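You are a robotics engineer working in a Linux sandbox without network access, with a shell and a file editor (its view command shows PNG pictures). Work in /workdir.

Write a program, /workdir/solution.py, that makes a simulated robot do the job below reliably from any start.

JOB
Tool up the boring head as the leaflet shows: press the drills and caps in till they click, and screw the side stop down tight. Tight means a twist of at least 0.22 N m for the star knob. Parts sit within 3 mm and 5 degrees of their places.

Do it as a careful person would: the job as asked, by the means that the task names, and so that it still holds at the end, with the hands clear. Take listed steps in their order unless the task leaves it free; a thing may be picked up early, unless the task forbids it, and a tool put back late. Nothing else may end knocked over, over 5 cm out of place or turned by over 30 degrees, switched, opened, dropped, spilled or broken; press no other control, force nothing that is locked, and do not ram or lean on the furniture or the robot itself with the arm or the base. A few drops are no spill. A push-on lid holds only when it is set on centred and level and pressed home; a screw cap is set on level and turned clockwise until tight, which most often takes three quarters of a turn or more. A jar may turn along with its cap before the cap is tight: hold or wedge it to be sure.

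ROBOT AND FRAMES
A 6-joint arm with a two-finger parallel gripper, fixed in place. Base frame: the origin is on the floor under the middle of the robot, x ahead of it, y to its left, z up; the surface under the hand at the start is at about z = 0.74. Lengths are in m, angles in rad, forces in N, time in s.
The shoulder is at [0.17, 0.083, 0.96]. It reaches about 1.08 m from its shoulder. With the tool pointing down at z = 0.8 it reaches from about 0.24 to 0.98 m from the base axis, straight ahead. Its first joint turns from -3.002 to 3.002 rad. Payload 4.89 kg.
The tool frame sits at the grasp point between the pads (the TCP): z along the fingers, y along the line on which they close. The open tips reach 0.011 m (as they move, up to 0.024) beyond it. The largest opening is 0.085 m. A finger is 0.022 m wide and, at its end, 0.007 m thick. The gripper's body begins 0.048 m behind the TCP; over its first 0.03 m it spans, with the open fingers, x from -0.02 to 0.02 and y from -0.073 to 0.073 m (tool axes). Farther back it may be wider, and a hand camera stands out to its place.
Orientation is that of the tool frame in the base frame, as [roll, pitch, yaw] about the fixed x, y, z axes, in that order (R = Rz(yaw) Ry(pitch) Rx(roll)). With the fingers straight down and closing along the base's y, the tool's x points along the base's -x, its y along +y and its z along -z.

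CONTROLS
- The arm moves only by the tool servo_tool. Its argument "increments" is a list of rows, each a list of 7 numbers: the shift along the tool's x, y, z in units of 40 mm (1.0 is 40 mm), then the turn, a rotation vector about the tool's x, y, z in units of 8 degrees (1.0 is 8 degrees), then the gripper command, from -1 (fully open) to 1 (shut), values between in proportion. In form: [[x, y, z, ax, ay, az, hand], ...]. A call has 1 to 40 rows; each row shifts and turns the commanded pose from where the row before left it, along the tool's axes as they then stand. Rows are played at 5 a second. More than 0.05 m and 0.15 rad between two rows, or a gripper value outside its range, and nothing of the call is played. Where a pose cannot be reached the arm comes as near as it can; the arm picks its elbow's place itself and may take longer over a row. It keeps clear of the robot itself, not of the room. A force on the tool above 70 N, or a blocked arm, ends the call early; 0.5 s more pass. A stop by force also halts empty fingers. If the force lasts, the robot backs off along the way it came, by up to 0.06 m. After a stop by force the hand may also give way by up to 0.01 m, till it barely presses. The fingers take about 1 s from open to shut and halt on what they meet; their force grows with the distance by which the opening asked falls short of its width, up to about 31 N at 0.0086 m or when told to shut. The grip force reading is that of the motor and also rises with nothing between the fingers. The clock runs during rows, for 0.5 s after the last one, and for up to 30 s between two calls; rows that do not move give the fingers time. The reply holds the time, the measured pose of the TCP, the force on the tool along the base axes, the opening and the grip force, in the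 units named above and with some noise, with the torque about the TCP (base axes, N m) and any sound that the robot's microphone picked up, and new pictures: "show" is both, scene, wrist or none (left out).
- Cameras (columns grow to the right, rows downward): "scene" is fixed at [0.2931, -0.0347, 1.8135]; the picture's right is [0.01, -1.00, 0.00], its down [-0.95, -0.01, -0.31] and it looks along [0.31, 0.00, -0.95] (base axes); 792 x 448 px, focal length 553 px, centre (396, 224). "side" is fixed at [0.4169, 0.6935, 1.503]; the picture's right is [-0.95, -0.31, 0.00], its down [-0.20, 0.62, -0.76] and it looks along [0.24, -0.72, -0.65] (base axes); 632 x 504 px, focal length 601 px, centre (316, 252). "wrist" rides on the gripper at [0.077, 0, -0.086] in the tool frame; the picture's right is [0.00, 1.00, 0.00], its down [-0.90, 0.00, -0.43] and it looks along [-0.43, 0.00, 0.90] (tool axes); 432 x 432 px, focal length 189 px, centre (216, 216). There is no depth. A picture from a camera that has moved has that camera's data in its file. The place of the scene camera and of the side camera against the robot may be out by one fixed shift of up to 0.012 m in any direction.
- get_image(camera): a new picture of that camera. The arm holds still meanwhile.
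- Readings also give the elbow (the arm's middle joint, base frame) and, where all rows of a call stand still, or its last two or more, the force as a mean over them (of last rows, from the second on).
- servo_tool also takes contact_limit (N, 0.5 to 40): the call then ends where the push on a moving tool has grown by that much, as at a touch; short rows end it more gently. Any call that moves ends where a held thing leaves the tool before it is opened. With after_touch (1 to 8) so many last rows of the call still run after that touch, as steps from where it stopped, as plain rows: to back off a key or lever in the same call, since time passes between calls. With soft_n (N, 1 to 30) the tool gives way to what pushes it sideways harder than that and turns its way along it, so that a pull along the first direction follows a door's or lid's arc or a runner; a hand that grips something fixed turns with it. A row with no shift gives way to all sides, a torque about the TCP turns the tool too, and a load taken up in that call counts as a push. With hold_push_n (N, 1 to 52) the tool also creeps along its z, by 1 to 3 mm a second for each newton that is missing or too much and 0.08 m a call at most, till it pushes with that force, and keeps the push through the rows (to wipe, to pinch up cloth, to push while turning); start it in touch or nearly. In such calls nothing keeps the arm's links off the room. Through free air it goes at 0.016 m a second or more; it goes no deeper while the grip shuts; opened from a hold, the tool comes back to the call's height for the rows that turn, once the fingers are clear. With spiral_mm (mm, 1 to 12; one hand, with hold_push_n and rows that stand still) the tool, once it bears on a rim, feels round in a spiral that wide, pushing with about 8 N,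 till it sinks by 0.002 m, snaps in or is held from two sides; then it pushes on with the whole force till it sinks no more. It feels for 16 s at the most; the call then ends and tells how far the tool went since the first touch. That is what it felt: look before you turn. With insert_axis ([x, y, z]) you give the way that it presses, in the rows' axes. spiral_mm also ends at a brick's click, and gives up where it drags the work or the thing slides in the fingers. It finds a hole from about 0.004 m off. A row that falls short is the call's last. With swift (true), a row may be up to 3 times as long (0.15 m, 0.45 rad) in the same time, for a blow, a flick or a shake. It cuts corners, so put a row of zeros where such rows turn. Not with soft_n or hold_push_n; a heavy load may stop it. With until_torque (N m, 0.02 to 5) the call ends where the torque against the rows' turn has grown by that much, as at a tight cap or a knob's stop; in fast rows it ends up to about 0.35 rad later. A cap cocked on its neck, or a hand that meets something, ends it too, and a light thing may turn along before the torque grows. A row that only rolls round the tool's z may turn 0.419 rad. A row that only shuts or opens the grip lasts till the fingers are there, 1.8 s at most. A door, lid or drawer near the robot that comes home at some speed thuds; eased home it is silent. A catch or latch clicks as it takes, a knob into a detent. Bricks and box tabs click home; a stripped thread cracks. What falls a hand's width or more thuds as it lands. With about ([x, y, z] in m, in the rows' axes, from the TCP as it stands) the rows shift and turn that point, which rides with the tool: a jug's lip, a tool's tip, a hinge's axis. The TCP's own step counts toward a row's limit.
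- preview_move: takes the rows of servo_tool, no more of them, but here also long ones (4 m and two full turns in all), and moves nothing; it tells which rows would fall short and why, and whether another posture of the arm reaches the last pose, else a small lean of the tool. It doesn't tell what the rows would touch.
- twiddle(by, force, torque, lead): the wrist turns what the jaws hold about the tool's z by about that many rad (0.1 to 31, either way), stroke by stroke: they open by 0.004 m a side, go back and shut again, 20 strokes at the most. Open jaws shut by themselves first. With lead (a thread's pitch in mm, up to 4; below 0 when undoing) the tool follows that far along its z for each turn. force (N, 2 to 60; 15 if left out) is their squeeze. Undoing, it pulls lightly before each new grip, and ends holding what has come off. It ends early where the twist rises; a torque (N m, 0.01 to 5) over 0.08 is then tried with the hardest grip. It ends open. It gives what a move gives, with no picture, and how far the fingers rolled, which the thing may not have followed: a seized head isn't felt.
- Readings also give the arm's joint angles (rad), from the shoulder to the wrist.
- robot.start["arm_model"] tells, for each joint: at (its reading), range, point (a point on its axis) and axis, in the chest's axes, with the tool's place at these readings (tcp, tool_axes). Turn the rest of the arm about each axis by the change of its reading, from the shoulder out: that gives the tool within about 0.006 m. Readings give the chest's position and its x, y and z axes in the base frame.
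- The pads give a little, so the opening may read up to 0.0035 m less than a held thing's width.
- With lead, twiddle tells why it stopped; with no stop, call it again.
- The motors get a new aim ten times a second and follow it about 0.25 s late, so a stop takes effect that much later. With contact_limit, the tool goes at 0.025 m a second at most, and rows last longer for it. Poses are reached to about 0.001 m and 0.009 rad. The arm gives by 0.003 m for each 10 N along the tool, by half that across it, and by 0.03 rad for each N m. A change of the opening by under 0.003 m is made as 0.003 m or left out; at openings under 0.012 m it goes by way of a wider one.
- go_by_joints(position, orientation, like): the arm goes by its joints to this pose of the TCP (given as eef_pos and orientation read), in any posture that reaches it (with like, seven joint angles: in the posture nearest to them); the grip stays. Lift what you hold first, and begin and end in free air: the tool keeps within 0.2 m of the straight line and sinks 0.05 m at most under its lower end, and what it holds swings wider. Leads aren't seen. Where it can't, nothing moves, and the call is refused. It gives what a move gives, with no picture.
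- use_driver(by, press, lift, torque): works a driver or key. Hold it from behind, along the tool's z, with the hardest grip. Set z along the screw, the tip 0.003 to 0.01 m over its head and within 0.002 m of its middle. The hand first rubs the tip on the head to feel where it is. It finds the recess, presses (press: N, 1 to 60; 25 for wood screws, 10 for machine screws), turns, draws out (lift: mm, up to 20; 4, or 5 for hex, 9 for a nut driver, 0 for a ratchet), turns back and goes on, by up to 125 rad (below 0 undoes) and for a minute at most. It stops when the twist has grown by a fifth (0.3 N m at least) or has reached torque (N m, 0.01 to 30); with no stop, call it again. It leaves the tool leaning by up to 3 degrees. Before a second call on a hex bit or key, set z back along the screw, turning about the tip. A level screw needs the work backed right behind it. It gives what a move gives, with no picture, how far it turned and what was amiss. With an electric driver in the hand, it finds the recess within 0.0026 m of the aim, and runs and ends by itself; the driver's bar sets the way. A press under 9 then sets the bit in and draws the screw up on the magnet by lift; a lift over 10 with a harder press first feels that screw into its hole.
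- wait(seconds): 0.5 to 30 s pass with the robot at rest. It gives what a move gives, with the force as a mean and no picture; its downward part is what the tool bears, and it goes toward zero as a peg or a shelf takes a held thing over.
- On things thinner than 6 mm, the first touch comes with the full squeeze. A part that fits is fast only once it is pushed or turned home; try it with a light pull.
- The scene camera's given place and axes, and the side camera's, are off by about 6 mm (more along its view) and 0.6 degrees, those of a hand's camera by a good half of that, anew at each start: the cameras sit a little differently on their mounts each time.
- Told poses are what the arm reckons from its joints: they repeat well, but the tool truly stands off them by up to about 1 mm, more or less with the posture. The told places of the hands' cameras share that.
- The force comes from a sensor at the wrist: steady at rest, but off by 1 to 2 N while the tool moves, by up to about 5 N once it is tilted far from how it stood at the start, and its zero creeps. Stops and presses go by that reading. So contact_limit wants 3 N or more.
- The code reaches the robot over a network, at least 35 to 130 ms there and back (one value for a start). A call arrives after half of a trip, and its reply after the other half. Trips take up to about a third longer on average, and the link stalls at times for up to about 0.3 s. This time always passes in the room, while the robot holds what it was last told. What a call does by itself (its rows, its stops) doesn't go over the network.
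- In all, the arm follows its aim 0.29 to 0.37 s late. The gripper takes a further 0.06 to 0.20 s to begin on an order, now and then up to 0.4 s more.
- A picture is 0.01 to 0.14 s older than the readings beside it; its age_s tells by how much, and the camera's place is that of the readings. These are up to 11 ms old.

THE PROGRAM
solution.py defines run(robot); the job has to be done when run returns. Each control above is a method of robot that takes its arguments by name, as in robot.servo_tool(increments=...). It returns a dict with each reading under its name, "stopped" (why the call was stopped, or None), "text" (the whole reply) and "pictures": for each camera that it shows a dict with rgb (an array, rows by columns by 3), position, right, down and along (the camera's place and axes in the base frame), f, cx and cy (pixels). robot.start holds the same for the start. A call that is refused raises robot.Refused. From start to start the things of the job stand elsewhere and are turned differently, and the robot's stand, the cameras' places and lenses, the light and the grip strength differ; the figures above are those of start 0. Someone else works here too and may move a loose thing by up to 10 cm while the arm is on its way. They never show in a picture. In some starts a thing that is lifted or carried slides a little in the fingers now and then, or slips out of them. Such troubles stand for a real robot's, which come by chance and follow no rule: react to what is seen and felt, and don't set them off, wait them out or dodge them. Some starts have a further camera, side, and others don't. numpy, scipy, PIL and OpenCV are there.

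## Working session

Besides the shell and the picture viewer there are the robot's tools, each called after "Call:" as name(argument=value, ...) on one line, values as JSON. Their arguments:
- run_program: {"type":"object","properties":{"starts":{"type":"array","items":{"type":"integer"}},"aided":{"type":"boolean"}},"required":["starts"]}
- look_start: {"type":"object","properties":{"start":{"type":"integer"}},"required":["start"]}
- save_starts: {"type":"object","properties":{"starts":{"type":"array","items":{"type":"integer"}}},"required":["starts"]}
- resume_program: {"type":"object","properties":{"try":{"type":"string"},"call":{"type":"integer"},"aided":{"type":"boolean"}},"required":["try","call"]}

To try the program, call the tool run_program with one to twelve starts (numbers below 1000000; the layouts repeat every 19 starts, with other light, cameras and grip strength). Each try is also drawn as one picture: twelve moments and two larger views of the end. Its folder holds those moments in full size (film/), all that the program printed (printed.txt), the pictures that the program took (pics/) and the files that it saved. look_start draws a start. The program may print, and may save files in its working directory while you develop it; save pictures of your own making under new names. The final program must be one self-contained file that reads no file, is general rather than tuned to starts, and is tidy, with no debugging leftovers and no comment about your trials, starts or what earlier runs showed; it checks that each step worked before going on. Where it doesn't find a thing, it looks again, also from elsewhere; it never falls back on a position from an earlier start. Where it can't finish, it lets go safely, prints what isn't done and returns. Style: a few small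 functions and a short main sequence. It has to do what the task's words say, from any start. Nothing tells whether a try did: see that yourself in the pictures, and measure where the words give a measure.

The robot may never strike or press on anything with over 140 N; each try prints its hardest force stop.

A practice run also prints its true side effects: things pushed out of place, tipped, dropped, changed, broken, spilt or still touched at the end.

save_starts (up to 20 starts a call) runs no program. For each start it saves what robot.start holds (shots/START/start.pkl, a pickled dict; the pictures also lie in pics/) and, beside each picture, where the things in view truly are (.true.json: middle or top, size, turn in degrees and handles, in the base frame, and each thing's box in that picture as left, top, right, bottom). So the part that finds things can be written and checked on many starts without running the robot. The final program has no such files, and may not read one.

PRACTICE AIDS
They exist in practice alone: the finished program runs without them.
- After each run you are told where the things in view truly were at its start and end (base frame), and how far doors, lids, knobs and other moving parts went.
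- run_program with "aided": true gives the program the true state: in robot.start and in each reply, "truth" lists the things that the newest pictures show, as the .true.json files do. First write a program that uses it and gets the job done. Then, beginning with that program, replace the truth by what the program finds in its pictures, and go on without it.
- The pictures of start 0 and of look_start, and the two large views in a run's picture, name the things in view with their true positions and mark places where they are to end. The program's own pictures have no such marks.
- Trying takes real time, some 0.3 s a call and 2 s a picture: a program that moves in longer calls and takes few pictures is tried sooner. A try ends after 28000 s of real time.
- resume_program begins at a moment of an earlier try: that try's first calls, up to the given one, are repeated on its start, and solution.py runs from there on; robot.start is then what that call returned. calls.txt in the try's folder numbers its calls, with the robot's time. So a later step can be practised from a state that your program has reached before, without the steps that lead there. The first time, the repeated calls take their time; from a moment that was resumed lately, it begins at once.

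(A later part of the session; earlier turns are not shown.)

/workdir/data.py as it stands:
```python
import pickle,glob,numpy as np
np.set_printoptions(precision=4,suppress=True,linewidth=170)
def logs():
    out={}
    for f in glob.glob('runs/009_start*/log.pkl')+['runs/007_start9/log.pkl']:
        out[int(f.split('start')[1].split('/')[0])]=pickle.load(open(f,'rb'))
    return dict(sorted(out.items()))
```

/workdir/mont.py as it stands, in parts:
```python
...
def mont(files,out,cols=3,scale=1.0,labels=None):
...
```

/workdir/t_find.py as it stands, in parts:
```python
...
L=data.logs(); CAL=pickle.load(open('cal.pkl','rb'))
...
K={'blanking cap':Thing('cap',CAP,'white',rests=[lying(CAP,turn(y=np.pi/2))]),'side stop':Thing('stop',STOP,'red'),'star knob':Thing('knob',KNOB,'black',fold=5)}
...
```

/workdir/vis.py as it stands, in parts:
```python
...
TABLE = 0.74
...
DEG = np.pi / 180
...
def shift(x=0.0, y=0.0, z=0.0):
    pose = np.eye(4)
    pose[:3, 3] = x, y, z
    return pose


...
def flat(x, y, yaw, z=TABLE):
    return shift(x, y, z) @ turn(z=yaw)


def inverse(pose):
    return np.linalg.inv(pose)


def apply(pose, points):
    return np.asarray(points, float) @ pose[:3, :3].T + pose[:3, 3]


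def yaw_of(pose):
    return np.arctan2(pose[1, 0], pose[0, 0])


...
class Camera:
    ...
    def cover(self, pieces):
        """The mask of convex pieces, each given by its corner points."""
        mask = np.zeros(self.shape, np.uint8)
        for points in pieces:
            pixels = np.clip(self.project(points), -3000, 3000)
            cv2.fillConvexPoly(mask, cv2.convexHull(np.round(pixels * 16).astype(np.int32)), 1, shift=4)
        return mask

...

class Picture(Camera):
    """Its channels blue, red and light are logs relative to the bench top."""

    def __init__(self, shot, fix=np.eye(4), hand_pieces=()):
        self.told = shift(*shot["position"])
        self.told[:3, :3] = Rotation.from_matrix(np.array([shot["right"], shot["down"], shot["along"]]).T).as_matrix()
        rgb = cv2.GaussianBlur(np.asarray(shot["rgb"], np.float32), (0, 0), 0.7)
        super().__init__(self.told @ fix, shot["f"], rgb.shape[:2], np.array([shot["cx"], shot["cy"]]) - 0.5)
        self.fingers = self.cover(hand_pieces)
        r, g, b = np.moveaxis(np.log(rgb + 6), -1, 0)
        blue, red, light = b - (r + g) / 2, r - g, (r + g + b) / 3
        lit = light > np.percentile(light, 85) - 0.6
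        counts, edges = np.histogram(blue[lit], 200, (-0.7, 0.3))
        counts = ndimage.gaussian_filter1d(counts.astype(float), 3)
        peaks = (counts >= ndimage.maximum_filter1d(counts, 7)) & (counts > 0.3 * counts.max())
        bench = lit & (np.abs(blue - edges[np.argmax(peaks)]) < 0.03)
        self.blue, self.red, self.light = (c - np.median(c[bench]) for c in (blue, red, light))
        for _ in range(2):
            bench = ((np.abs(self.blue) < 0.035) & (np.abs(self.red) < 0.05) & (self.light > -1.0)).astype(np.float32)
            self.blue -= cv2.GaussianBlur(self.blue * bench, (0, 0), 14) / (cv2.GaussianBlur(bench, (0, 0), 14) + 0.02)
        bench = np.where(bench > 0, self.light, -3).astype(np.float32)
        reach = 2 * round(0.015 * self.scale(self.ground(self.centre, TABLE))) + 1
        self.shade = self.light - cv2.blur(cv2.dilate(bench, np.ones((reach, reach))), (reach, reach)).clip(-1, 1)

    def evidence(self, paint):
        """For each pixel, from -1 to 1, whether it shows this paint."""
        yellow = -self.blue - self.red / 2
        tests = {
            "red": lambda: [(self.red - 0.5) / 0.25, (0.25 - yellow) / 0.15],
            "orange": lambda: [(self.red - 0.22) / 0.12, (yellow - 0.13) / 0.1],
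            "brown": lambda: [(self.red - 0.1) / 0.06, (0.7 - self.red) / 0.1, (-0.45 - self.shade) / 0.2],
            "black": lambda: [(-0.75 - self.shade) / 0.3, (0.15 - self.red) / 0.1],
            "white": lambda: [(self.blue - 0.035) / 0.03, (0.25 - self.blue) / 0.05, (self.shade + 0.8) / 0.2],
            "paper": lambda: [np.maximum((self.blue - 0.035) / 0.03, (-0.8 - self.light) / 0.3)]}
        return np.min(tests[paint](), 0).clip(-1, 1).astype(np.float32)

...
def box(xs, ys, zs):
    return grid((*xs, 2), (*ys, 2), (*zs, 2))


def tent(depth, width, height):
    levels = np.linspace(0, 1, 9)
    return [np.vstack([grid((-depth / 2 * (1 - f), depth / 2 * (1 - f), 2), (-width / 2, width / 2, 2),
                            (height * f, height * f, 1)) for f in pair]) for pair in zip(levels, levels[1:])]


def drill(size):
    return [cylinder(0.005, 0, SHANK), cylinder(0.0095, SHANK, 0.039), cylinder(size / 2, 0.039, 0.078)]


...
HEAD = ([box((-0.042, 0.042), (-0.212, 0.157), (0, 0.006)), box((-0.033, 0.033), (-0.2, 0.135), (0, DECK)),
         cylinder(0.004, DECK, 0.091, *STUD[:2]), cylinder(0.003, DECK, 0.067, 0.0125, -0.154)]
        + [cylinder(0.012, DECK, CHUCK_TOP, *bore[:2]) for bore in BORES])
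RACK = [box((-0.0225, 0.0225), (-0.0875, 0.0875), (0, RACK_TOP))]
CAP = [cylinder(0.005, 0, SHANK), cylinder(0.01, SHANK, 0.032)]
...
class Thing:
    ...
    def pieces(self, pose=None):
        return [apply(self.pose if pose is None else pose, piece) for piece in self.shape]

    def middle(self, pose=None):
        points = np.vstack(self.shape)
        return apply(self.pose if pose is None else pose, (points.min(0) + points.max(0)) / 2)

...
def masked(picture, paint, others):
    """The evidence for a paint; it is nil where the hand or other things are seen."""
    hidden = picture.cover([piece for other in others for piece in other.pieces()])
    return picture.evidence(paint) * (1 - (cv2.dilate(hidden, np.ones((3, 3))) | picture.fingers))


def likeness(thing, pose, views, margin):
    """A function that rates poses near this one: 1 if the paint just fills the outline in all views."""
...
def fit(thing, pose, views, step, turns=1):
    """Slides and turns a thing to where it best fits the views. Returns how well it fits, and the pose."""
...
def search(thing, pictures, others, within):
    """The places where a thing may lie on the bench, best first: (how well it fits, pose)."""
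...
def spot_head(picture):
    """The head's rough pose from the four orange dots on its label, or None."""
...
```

View /workdir/v/b.png

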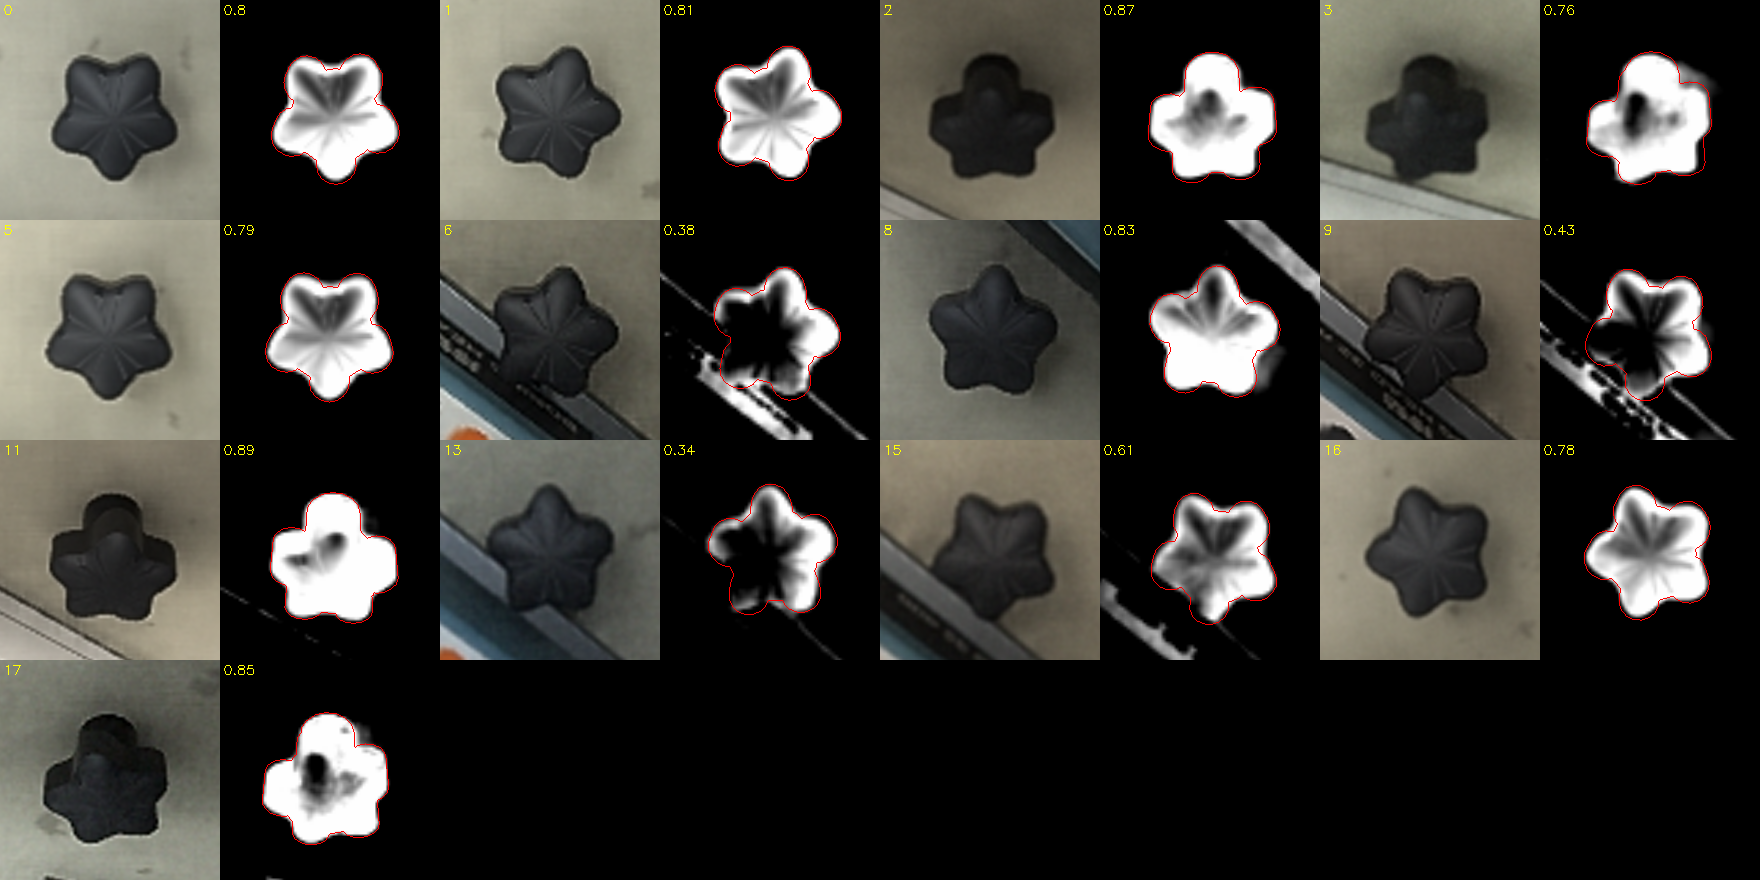

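View /workdir/v/a.png

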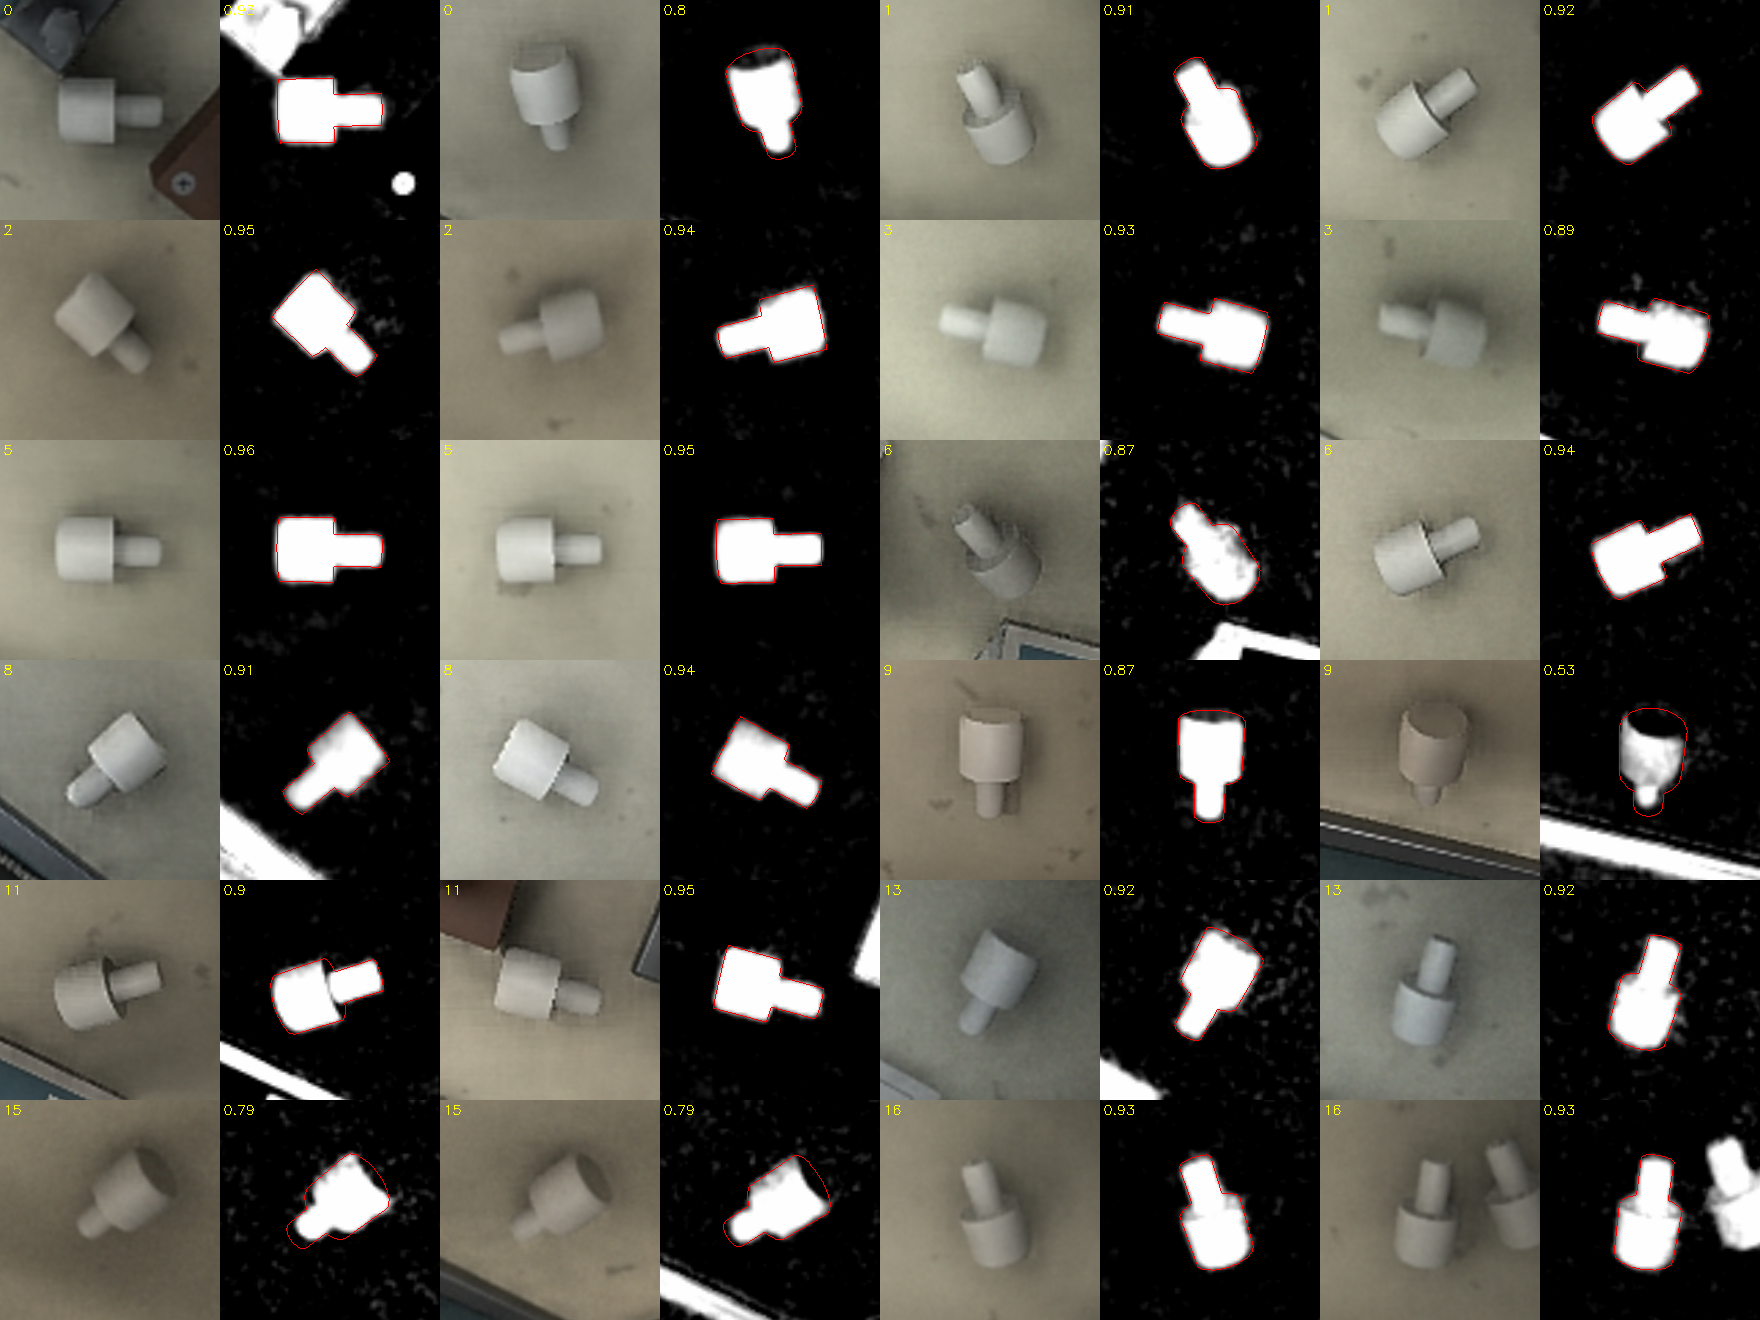

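```bash
cd /workdir && python - <<'EOF'
s=open('/workdir/src/c_pic.py').read()
a=s.index('        bench = np.where(bench > 0'); b=s.index('    def evidence')
s=s[:a]+"""        self.shade = self.light - smooth(self.light, bench)

"""+s[b:]
s=s.replace("self.blue -= cv2.GaussianBlur(self.blue * bench, (0, 0), 14) / (cv2.GaussianBlur(bench, (0, 0), 14) + 0.02)","self.blue -= smooth(self.blue, bench)")
s=s.replace('''class Picture(Camera):''','''def smooth(channel, weight):
    """The weighted mean of a channel round each pixel."""
    return cv2.GaussianBlur(channel * weight, (0, 0), 14) / (cv2.GaussianBlur(weight, (0, 0), 14) + 0.01)


class Picture(Camera):''')
s=s.replace('''"black": lambda: [(-0.75 - self.shade) / 0.3, (0.15 - self.red) / 0.1],''','''"black": lambda: [(-0.25 - self.shade) / 0.1, (0.15 - self.red) / 0.1,
                              np.maximum((self.blue - 0.08) / 0.04, (-0.7 - self.shade) / 0.2)],''')
s=s.replace('''(-0.45 - self.shade) / 0.2],''','''(-0.25 - self.shade) / 0.15],''')
s=s.replace('''(self.shade + 0.8) / 0.2],''','''(self.shade + 0.45) / 0.15],''')
s=s.replace("(self.light > -1.0)","(self.light > -1.2)")
open('/workdir/src/c_pic.py','w').write(s)
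EOF
cat src/[a-z]_*.py > vis.py; python t_find.py 'star knob'; cp v/a.png v/b.png
cat > t_scene.py <<'EOF'
from t_find import *
ims=[];lab=[]
for s,log in L.items():
    H,fix=CAL[s]
    l=[l for l in log if l[0]=='park'][0]; p=Picture(l[1])
    ev=np.dstack([p.evidence(k) for k in('paper','brown','white')]); 
    ev=np.dstack([p.evidence('paper'),p.evidence('white'),p.evidence('brown')])
    ims.append(((ev+1)*127).astype(np.uint8)); lab.append(s)
mont.mont(ims[:12],'v/a.png',3,0.8,lab)
EOF
python t_scene.py
```

```text
0 [(0.9, [-0.3, 0.1], 53.7)] 0.0
0 [(0.89, [-0.5, 0.0], 55.2)] 0.0
1 [(0.9, [0.2, 3.0], 54.9)] 0.0
1 [(0.91, [-0.1, 2.8], 54.9), (0.42, [-50.8, -247.3], 68.5)] 0.1
2 [(0.9, [-0.4, -1.7], 55.1)] 0.0
2 [(0.87, [-0.6, 0.0], 57.2)] 0.0
3 [(0.84, [0.6, 0.1], 59.0)] 0.0
3 [(0.79, [-0.6, 2.1], 51.1)] 0.0
5 [(0.89, [1.8, -0.6], 53.1)] 0.0
5 [(0.9, [1.7, 0.7], 52.1)] 0.0
6 [(0.81, [0.7, 1.3], 54.7)] 0.0
6 [(0.64, [-0.1, 2.6], 55.2)] 0.0
8 [(0.91, [0.9, 0.8], 53.6)] 0.0
8 [(0.91, [1.0, 0.4], 54.3)] 0.0
9 [(0.82, [1.3, -0.1], 52.3), (0.13, [-24.4, -107.8], 66.6)] 0.1
9 [(0.71, [2.0, -0.0], 52.3)] 0.0
11 [(0.92, [-0.9, -0.5], 55.6)] 0.0
11 [(0.79, [-1.4, 0.2], 58.6)] 0.0
13 [(0.85, [2.5, -0.3], 54.7)] 0.0
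13 [(0.78, [2.1, -0.3], 55.4)] 0.0
15 [(0.86, [-1.1, 0.6], 52.3)] 0.0
15 [(0.8, [-1.4, 1.3], 52.3)] 0.0
16 [(0.89, [-0.6, 1.2], 53.9), (0.51, [-146.8, 32.1], 32.2)] 0.1
16 [(0.9, [-0.8, 0.7], 53.9), (0.29, [-149.3, -44.1], 53.2)] 0.1
17 [(0.93, [2.0, -0.8], 54.6)] 0.1
17 [(0.93, [2.2, 0.6], 53.1), (0.32, [-45.5, -257.7], 47.4)] 0.1
```

View /workdir/v/a.png

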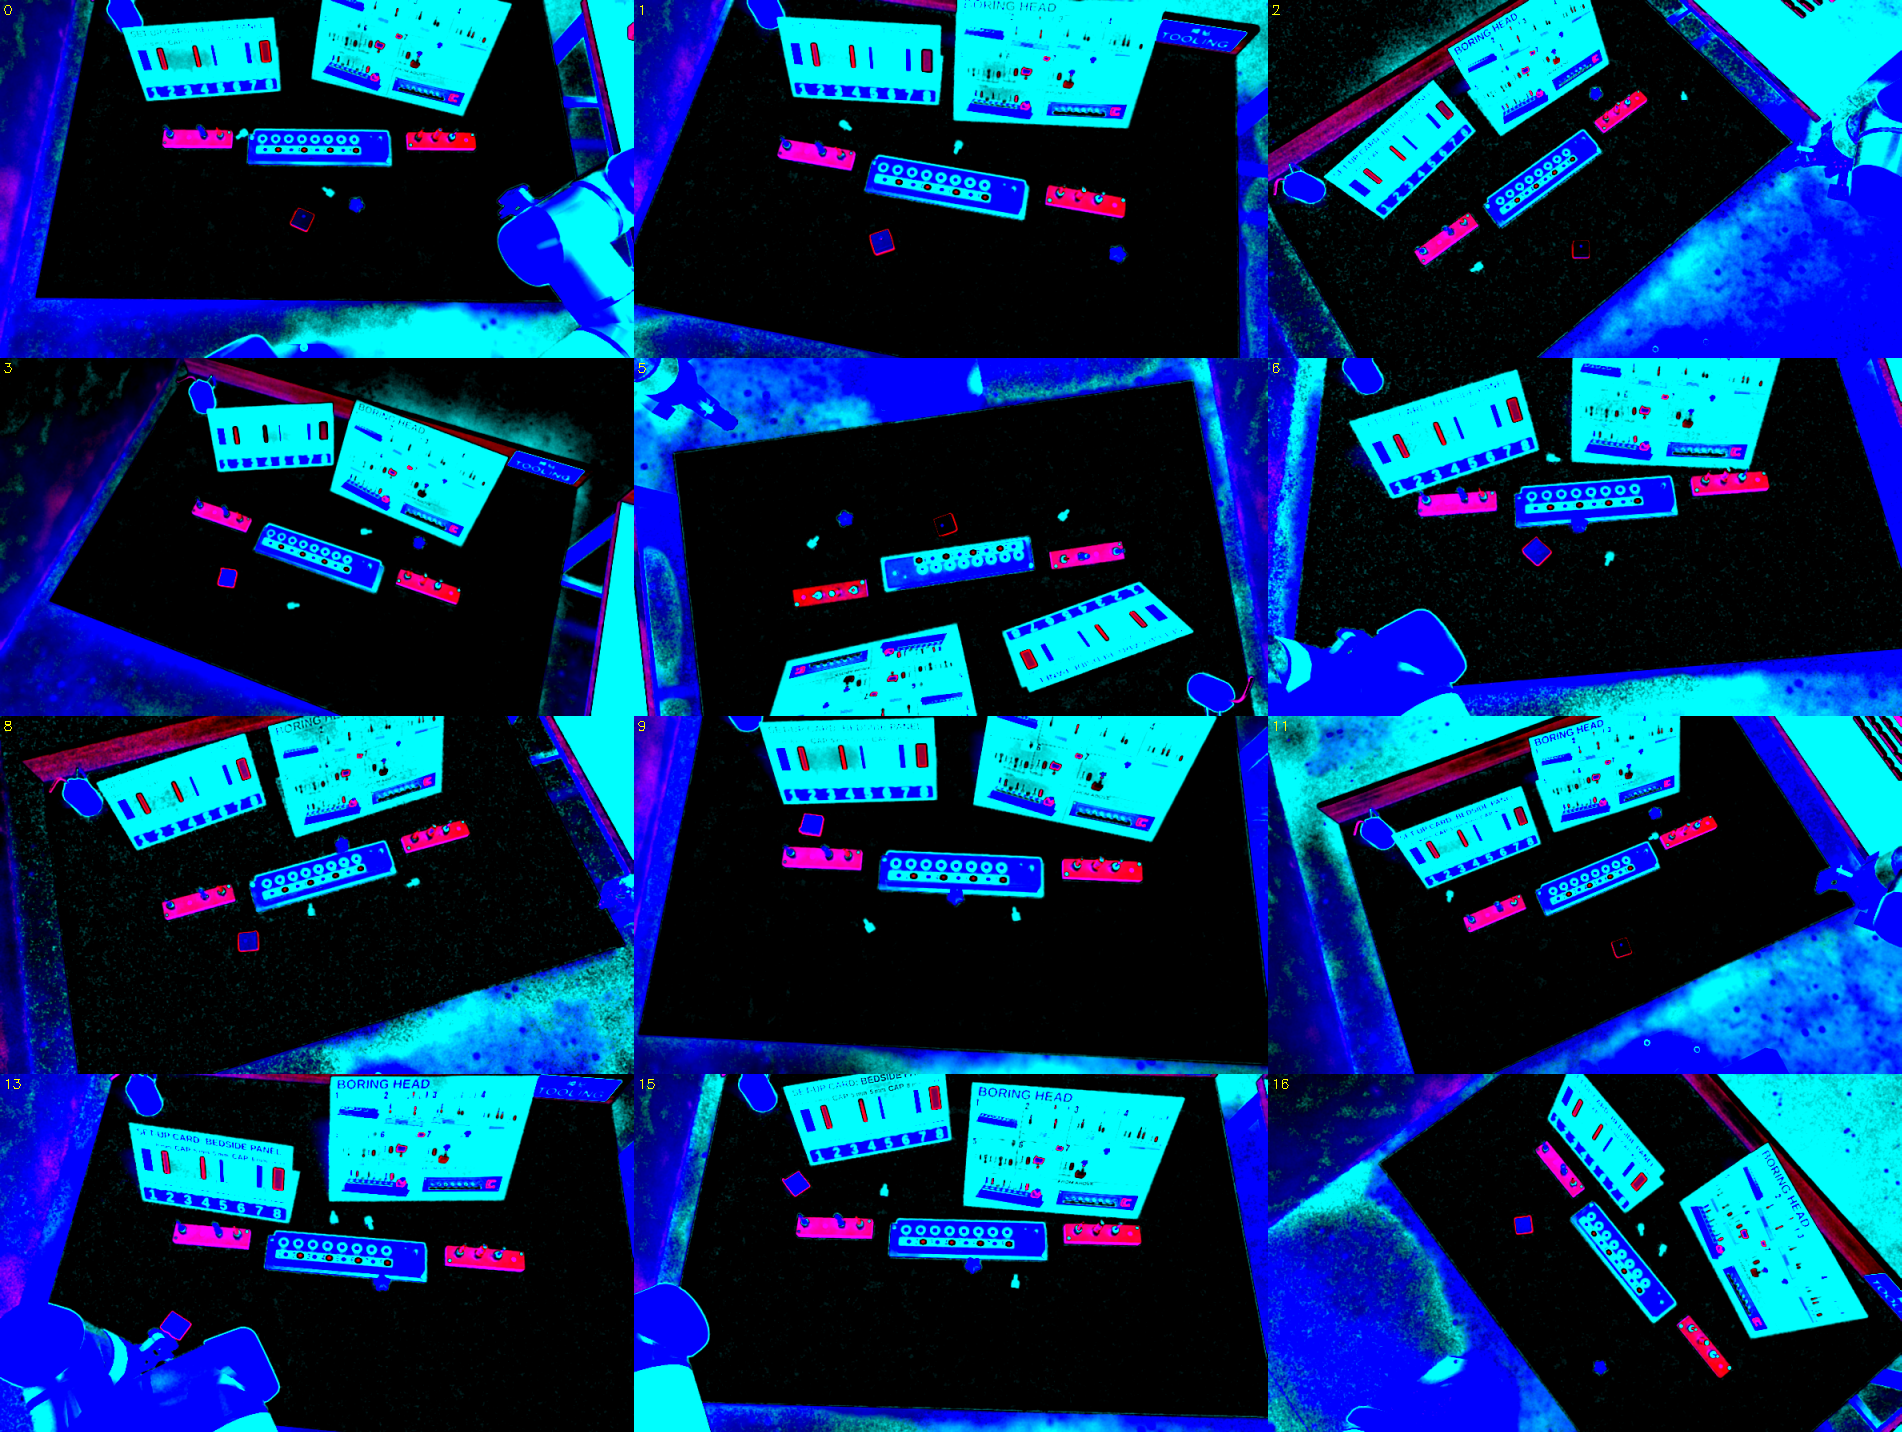

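```bash
cd /workdir && cat > t_scene.py <<'EOF'
from t_find import *
for s,log in L.items():
    H,fix=CAL[s]; T0=[l[3] for l in log if l[0]=='H'][0]
    for l in log:
        if l[0]!='H': T0=T0+[t for t in l[3] if t['name'] in('leaflet','set-up card') and t['name'] not in [u['name'] for u in T0]]
    l=[l for l in log if l[0]=='park'][0]; p=Picture(l[1]); t0=time.time()
    h0=spot_head(p)
    head=Thing('head',HEAD,'paper',h0)
    sc,h1=fit(head,h0,[(p,masked(p,'paper',[]))],0.002)
    e=inverse(h0)@h1
    p.pose=shift(z=TABLE-H[2,3])@H@inverse(h0)@p.pose; head.pose=H
    known=[head]; out=[f'{s} head {sc:.2f} {np.round(e[:2,3]*1e3,1)}']
    within=lambda q:(np.abs(apply(inverse(H),q)[:2]-[0,-0.03])<[0.45,0.65]).all()
    for th in (Thing('rack',RACK,'brown',fold=2),Thing('rack',RACK,'brown',fold=2),Thing('leaflet',tent(.193,.42,.265),'paper',fold=2),Thing('set-up card',tent(.143,.36,.179),'paper',fold=2),K['side stop'],K['star knob'],K['blanking cap'],Thing('cap',CAP,'white',rests=K['blanking cap'].rests)):
        F=search(th,[p],known,within)
        if not F: out.append(th.name+' NONE'); continue
        th.pose=F[0][1]; known.append(th)
        if th.name=='rack':
            e=inverse(H)@th.pose; out.append(f'rack {F[0][0]:.2f} {np.round(e[:2,3]*1e3).astype(int)}')
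        else:
            t=min([t for t in T0 if th.name in t['name']],key=lambda t:np.linalg.norm(t['centre']-th.middle()))
            out.append(f"{th.name[:4]} {F[0][0]:.2f}{'/%.2f'%F[1][0] if len(F)>1 else ''} {np.round((th.middle()-t['centre'])[:2]*1e3).astype(int)}"+(f" {(yaw_of(th.pose)/DEG-t['yaw'])%180-90:.0f}" if th.paint=='paper' else ''))
    print(' | '.join(out),round(time.time()-t0,1))
EOF
python t_scene.py
```

```text
0 head 0.93 [ 1.  -0.5] | rack 0.82 [ 24 289] | rack 0.82 [  26 -341] | leaf 0.72/0.61 [3 1] 0 | set- 0.62/0.48 [-383  444] 85 | stop 0.92 [0 0] | knob 0.88/0.69 [-1  0] | cap 0.92/0.87 [0 1] | cap 0.87/0.72 [0 0] 4.9
1 head 0.94 [ 1.1 -1. ] | rack 0.82 [  26 -343] | rack 0.78 [ 27 287] | leaf 0.64/0.48 [-47 447] -9 | set- 0.51/0.44 [-703  177] -7 | stop 0.91 [2 4] | knob 0.88/0.39 [-3  2] | cap 0.87/0.86 [2 0] | cap 0.86/0.46 [1 0] 2.6
2 head 0.84 [ 2. -1.] | rack 0.87 [  27 -347] | rack 0.85 [ 27 292] | leaf 0.65/0.59 [4 2] 0 | set- 0.50/0.25 [35 24] 0 | stop 0.96 [-3  1] | knob 0.92/0.64 [ 2 -4] | cap 0.92/0.75 [-1  5] | cap 0.75/0.66 [  2 -11] 4.6
3 head 0.94 [ 1.4 -2. ] | rack 0.80 [  28 -344] | rack 0.77 [ 23 284] | leaf 0.61/0.59 [ 4 -2] 1 | set- 0.49/0.39 [-743   88] -24 | stop 0.89 [ 2 -2] | knob 0.83/0.67 [2 0] | cap 0.89/0.88 [ 2 -3] | cap 0.88/0.34 [ 2 -1] 3.4
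5 head 0.85 [-0.4 -2. ] | rack 0.81 [ 26 290] | rack 0.77 [  26 -348] | leaf 0.66/0.65 [-33 458] 5 | set- 0.37 [  20 -468] 0 | stop 0.97 [-2  0] | knob 0.92/0.68 [ 0 -4] | cap 0.92/0.91 [-2 -6] | cap 0.91/0.57 [-1  4] 9.3
6 head 0.85 [ 1.5 -0.5] | rack 0.81 [  27 -345] | rack 0.79 [ 27 289] | leaf 0.88/0.62 [5 3] 1 | set- 0.43/0.39 [-487  181] 2 | stop 0.95 [0 2] | knob 0.74/0.69 [0 2] | cap 0.90/0.86 [3 0] | cap 0.86/0.61 [ 1 -1] 4.4
8 head 0.88 [ 1. -2.] | rack 0.81 [ 24 288] | rack 0.80 [  27 -345] | leaf 0.71/0.65 [2 1] -0 | set- 0.44/0.37 [  50 -417] -7 | stop 0.91 [-1  1] | knob 0.85/0.67 [-2  2] | cap 0.85/0.82 [ 0 -3] | cap 0.82/0.41 [ 2 -2] 4.2
9 head 0.81 [ 1. -2.] | rack 0.83 [  26 -347] | rack 0.80 [ 25 291] | leaf 0.70/0.66 [ 36 527] 14 | set- 0.57/0.57 [ -21 -986] 86 | stop 0.88 [0 4] | knob 0.80/0.48 [0 1] | cap 0.89/0.85 [-1  2] | cap 0.85/0.45 [ 0 -2] 5.0
11 head 0.94 [1.1 1. ] | rack 0.82 [  24 -338] | rack 0.80 [ 26 285] | leaf 0.65/0.64 [-11 463] -4 | set- 0.42/0.16 [  -1 -409] -5 | stop 0.95 [1 0] | knob 0.90/0.50 [-6  5] | cap 0.90/0.79 [ 1 -3] | cap 0.79/0.35 [-4  1] 2.7
13 head 0.74 [1.5 7. ] | rack 0.84 [  27 -351] | rack 0.81 [ 27 293] | leaf 0.63/0.53 [-114  455] -11 | set- 0.46/0.30 [  85 -510] 11 | stop 0.95 [-4  7] | knob 0.85/0.62 [ 1 -2] | cap 0.88/0.87 [ 6 -1] | cap 0.87/0.74 [6 1] 5.4
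15 head 0.89 [ 1.7 -0.3] | rack 0.84 [  26 -342] | rack 0.82 [ 25 288] | leaf 0.57/0.53 [-8  2] 3 | set- 0.67/0.56 [0 5] 1 | stop 0.88 [-1  1] | knob 0.86/0.36 [-1  0] | cap 0.85/0.83 [2 2] | cap 0.83/0.47 [2 4] 5.1
16 head 0.85 [2. 0.] | rack 0.78 [ 26 286] | rack 0.78 [  27 -345] | leaf 0.70/0.59 [-109  506] 10 | set- 0.46 [  88 -505] -11 | stop 0.90 [0 0] | knob 0.90/0.68 [0 0] | cap 0.91/0.89 [2 0] | cap 0.89/0.54 [1 1] 3.2
17 head 0.85 [ 1.1 -0.5] | rack 0.79 [  26 -347] | rack 0.78 [ 26 290] | leaf 0.87/0.66 [ 3 -1] -1 | set- 0.50 [-1  0] 1 | stop 0.91 [-1  3] | knob 0.89/0.49 [ 1 -2] | cap 0.91/0.87 [3 1] | cap 0.87/0.35 [ 0 -6] 2.4
```

```bash
cd /workdir && cat > t_card.py <<'EOF'
from t_find import *
ims=[];lab=[]
for s in (0,5,13,16):
    log=L[s]
    H,fix=CAL[s]; T0=[l[3] for l in log if l[0]=='H'][0]
    for l in log:
        if l[0]!='H': T0=T0+[t for t in l[3] if t['name'] in('leaflet','set-up card') and t['name'] not in [u['name'] for u in T0]]
    l=[l for l in log if l[0]=='park'][0]; p=Picture(l[1])
    h0=spot_head(p); p.pose=shift(z=TABLE-H[2,3])@H@inverse(h0)@p.pose
    im=l[1]['rgb'][:,:,::-1].copy()
    for t in T0:
        if t['name'] in('leaflet','set-up card'):
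            th=Thing(t['name'],tent(t['size'][1],t['size'][0],t['size'][2]),'paper',flat(*t['centre'][:2],(t['yaw']+90)*DEG))
            c,_=cv2.findContours(p.cover(th.pieces()),cv2.RETR_LIST,cv2.CHAIN_APPROX_NONE); cv2.drawContours(im,c,-1,(0,0,255),1)
            print(s,t['name'],likeness(th,th.pose,[(p,p.evidence('paper'))],0.02)(th.pose))
    ims.append(im);lab.append(s)
mont.mont(ims,'v/a.png',2,1.0,lab)
EOF
python t_card.py
```

```text
0 leaflet 0.7288209143066962
0 set-up card 0.5687442282261133
5 leaflet 0.7382723775721888
5 set-up card 0.5373070529519212
13 leaflet 0.48739804949112986
13 set-up card 0.46116799338213255
16 leaflet 0.5657135788401902
16 set-up card 0.5518281793488578
```

View /workdir/v/a.png

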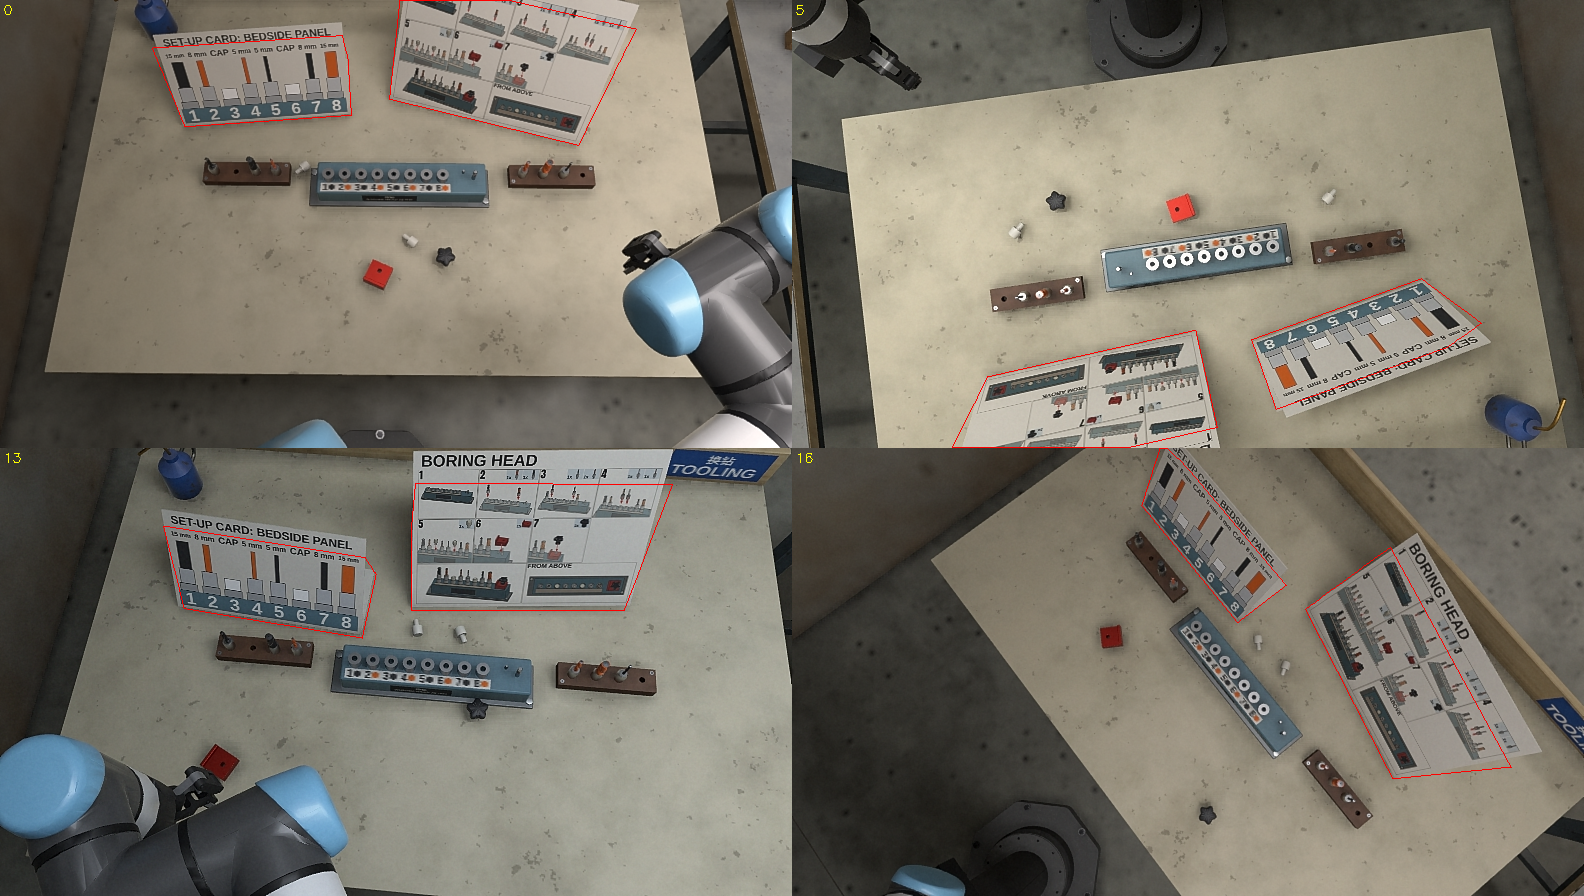

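```bash
cd /workdir && python - <<'EOF'
s=open('/workdir/src/d_things.py').read()
a=s.index('def tent'); b=s.index('def drill')
s=s[:a]+'''def tent(depth, width, height):
    """A standing card, in level slices."""
    levels = [box((z * np.tan(30 * DEG) - depth / 2, depth / 2 - 0.04 * z / height), (-width / 2, width / 2), (z, z))
              for z in np.linspace(0, height, 9)]
    return [np.vstack(pair) for pair in zip(levels, levels[1:])]


'''+s[b:]
open('/workdir/src/d_things.py','w').write(s)
EOF
cat src/[a-z]_*.py > vis.py
cat > t_card.py <<'EOF'
from t_find import *
for s,log in L.items():
    H,fix=CAL[s]; T0=[l[3] for l in log if l[0]=='H'][0]
    for l in log:
        if l[0]!='H': T0=T0+[t for t in l[3] if t['name'] in('leaflet','set-up card') and t['name'] not in [u['name'] for u in T0]]
    l=[l for l in log if l[0]=='park'][0]; p=Picture(l[1]); t0=time.time()
    h0=spot_head(p); p.pose=shift(z=TABLE-H[2,3])@H@inverse(h0)@p.pose
    known=[Thing('head',HEAD,pose=H)]; out=[str(s)]
    for th in (Thing('leaflet',tent(.193,.42,.265),'paper'),Thing('set-up card',tent(.143,.36,.179),'paper')):
        views=[(p,masked(p,'paper',known))]
        F=sorted([fit(th,H@shift(0.24,y),views,0.03) for y in np.linspace(-0.4,0.4,5)],key=lambda f:-f[0])
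        th.pose=F[0][1]; known.append(th)
        t=[t for t in T0 if th.name in t['name']][0]
        out.append(f"{th.name[:4]} {np.round([f[0] for f in F],2)} {np.round((th.middle()-t['centre'])[:2]*1e3).astype(int)} {(yaw_of(th.pose)/DEG-t['yaw'])%180-90:.0f}")
    print(' | '.join(out),round(time.time()-t0,1))
EOF
python t_card.py
```

```text
0 | leaf [0.88 0.88 0.86 0.6  0.57] [-1  0] -0 | set- [0.86 0.62 0.59 0.58 0.43] [0 4] 1 0.4
1 | leaf [0.79 0.6  0.53 0.39 0.34] [ 1 -1] -1 | set- [0.9  0.8  0.67 0.65 0.59] [2 1] -0 0.3
2 | leaf [0.9  0.69 0.48 0.48 0.4 ] [ 3 -6] -1 | set- [0.84 0.65 0.56 0.4  0.18] [3 6] 0 0.3
3 | leaf [0.95 0.95 0.58 0.58 0.47] [-1  0] 1 | set- [0.88 0.8  0.65 0.6  0.28] [-1 -3] 0 0.3
5 | leaf [0.81 0.8  0.66 0.54 0.47] [-5 -3] -0 | set- [0.82 0.65 0.64 0.59 0.58] [-2 29] 0 0.4
6 | leaf [0.87 0.83 0.73 0.46 0.23] [ 0 -4] -0 | set- [0.88 0.81 0.49 0.4  0.29] [1 3] 1 0.4
8 | leaf [0.88 0.86 0.6  0.52 0.41] [-1 -3] -0 | set- [0.94 0.93 0.67 0.59 0.44] [ 0 -1] -1 0.3
9 | leaf [0.82 0.71 0.69 0.6  0.27] [-8 -3] 3 | set- [0.93 0.91 0.87 0.55 0.3 ] [2 3] -1 0.3
11 | leaf [0.91 0.9  0.55 0.54 0.37] [-6 -1] 0 | set- [0.94 0.89 0.89 0.68 0.6 ] [-1 -3] -1 0.3
13 | leaf [0.9  0.53 0.53 0.37 0.22] [ 13 -14] 0 | set- [0.87 0.82 0.66 0.61 0.19] [3 5] 1 0.3
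15 | leaf [0.96 0.58 0.57 0.54 0.24] [-1  1] -1 | set- [0.9  0.64 0.63 0.62 0.37] [-2  0] 1 0.3
16 | leaf [0.95 0.94 0.53 0.53 0.4 ] [2 3] 1 | set- [0.93 0.78 0.65 0.64 0.6 ] [-1  2] 0 0.3
17 | leaf [0.87 0.86 0.84 0.58 0.33] [ 2 -1] -0 | set- [0.87 0.86 0.67 0.62 0.59] [5 4] 0 0.3
```

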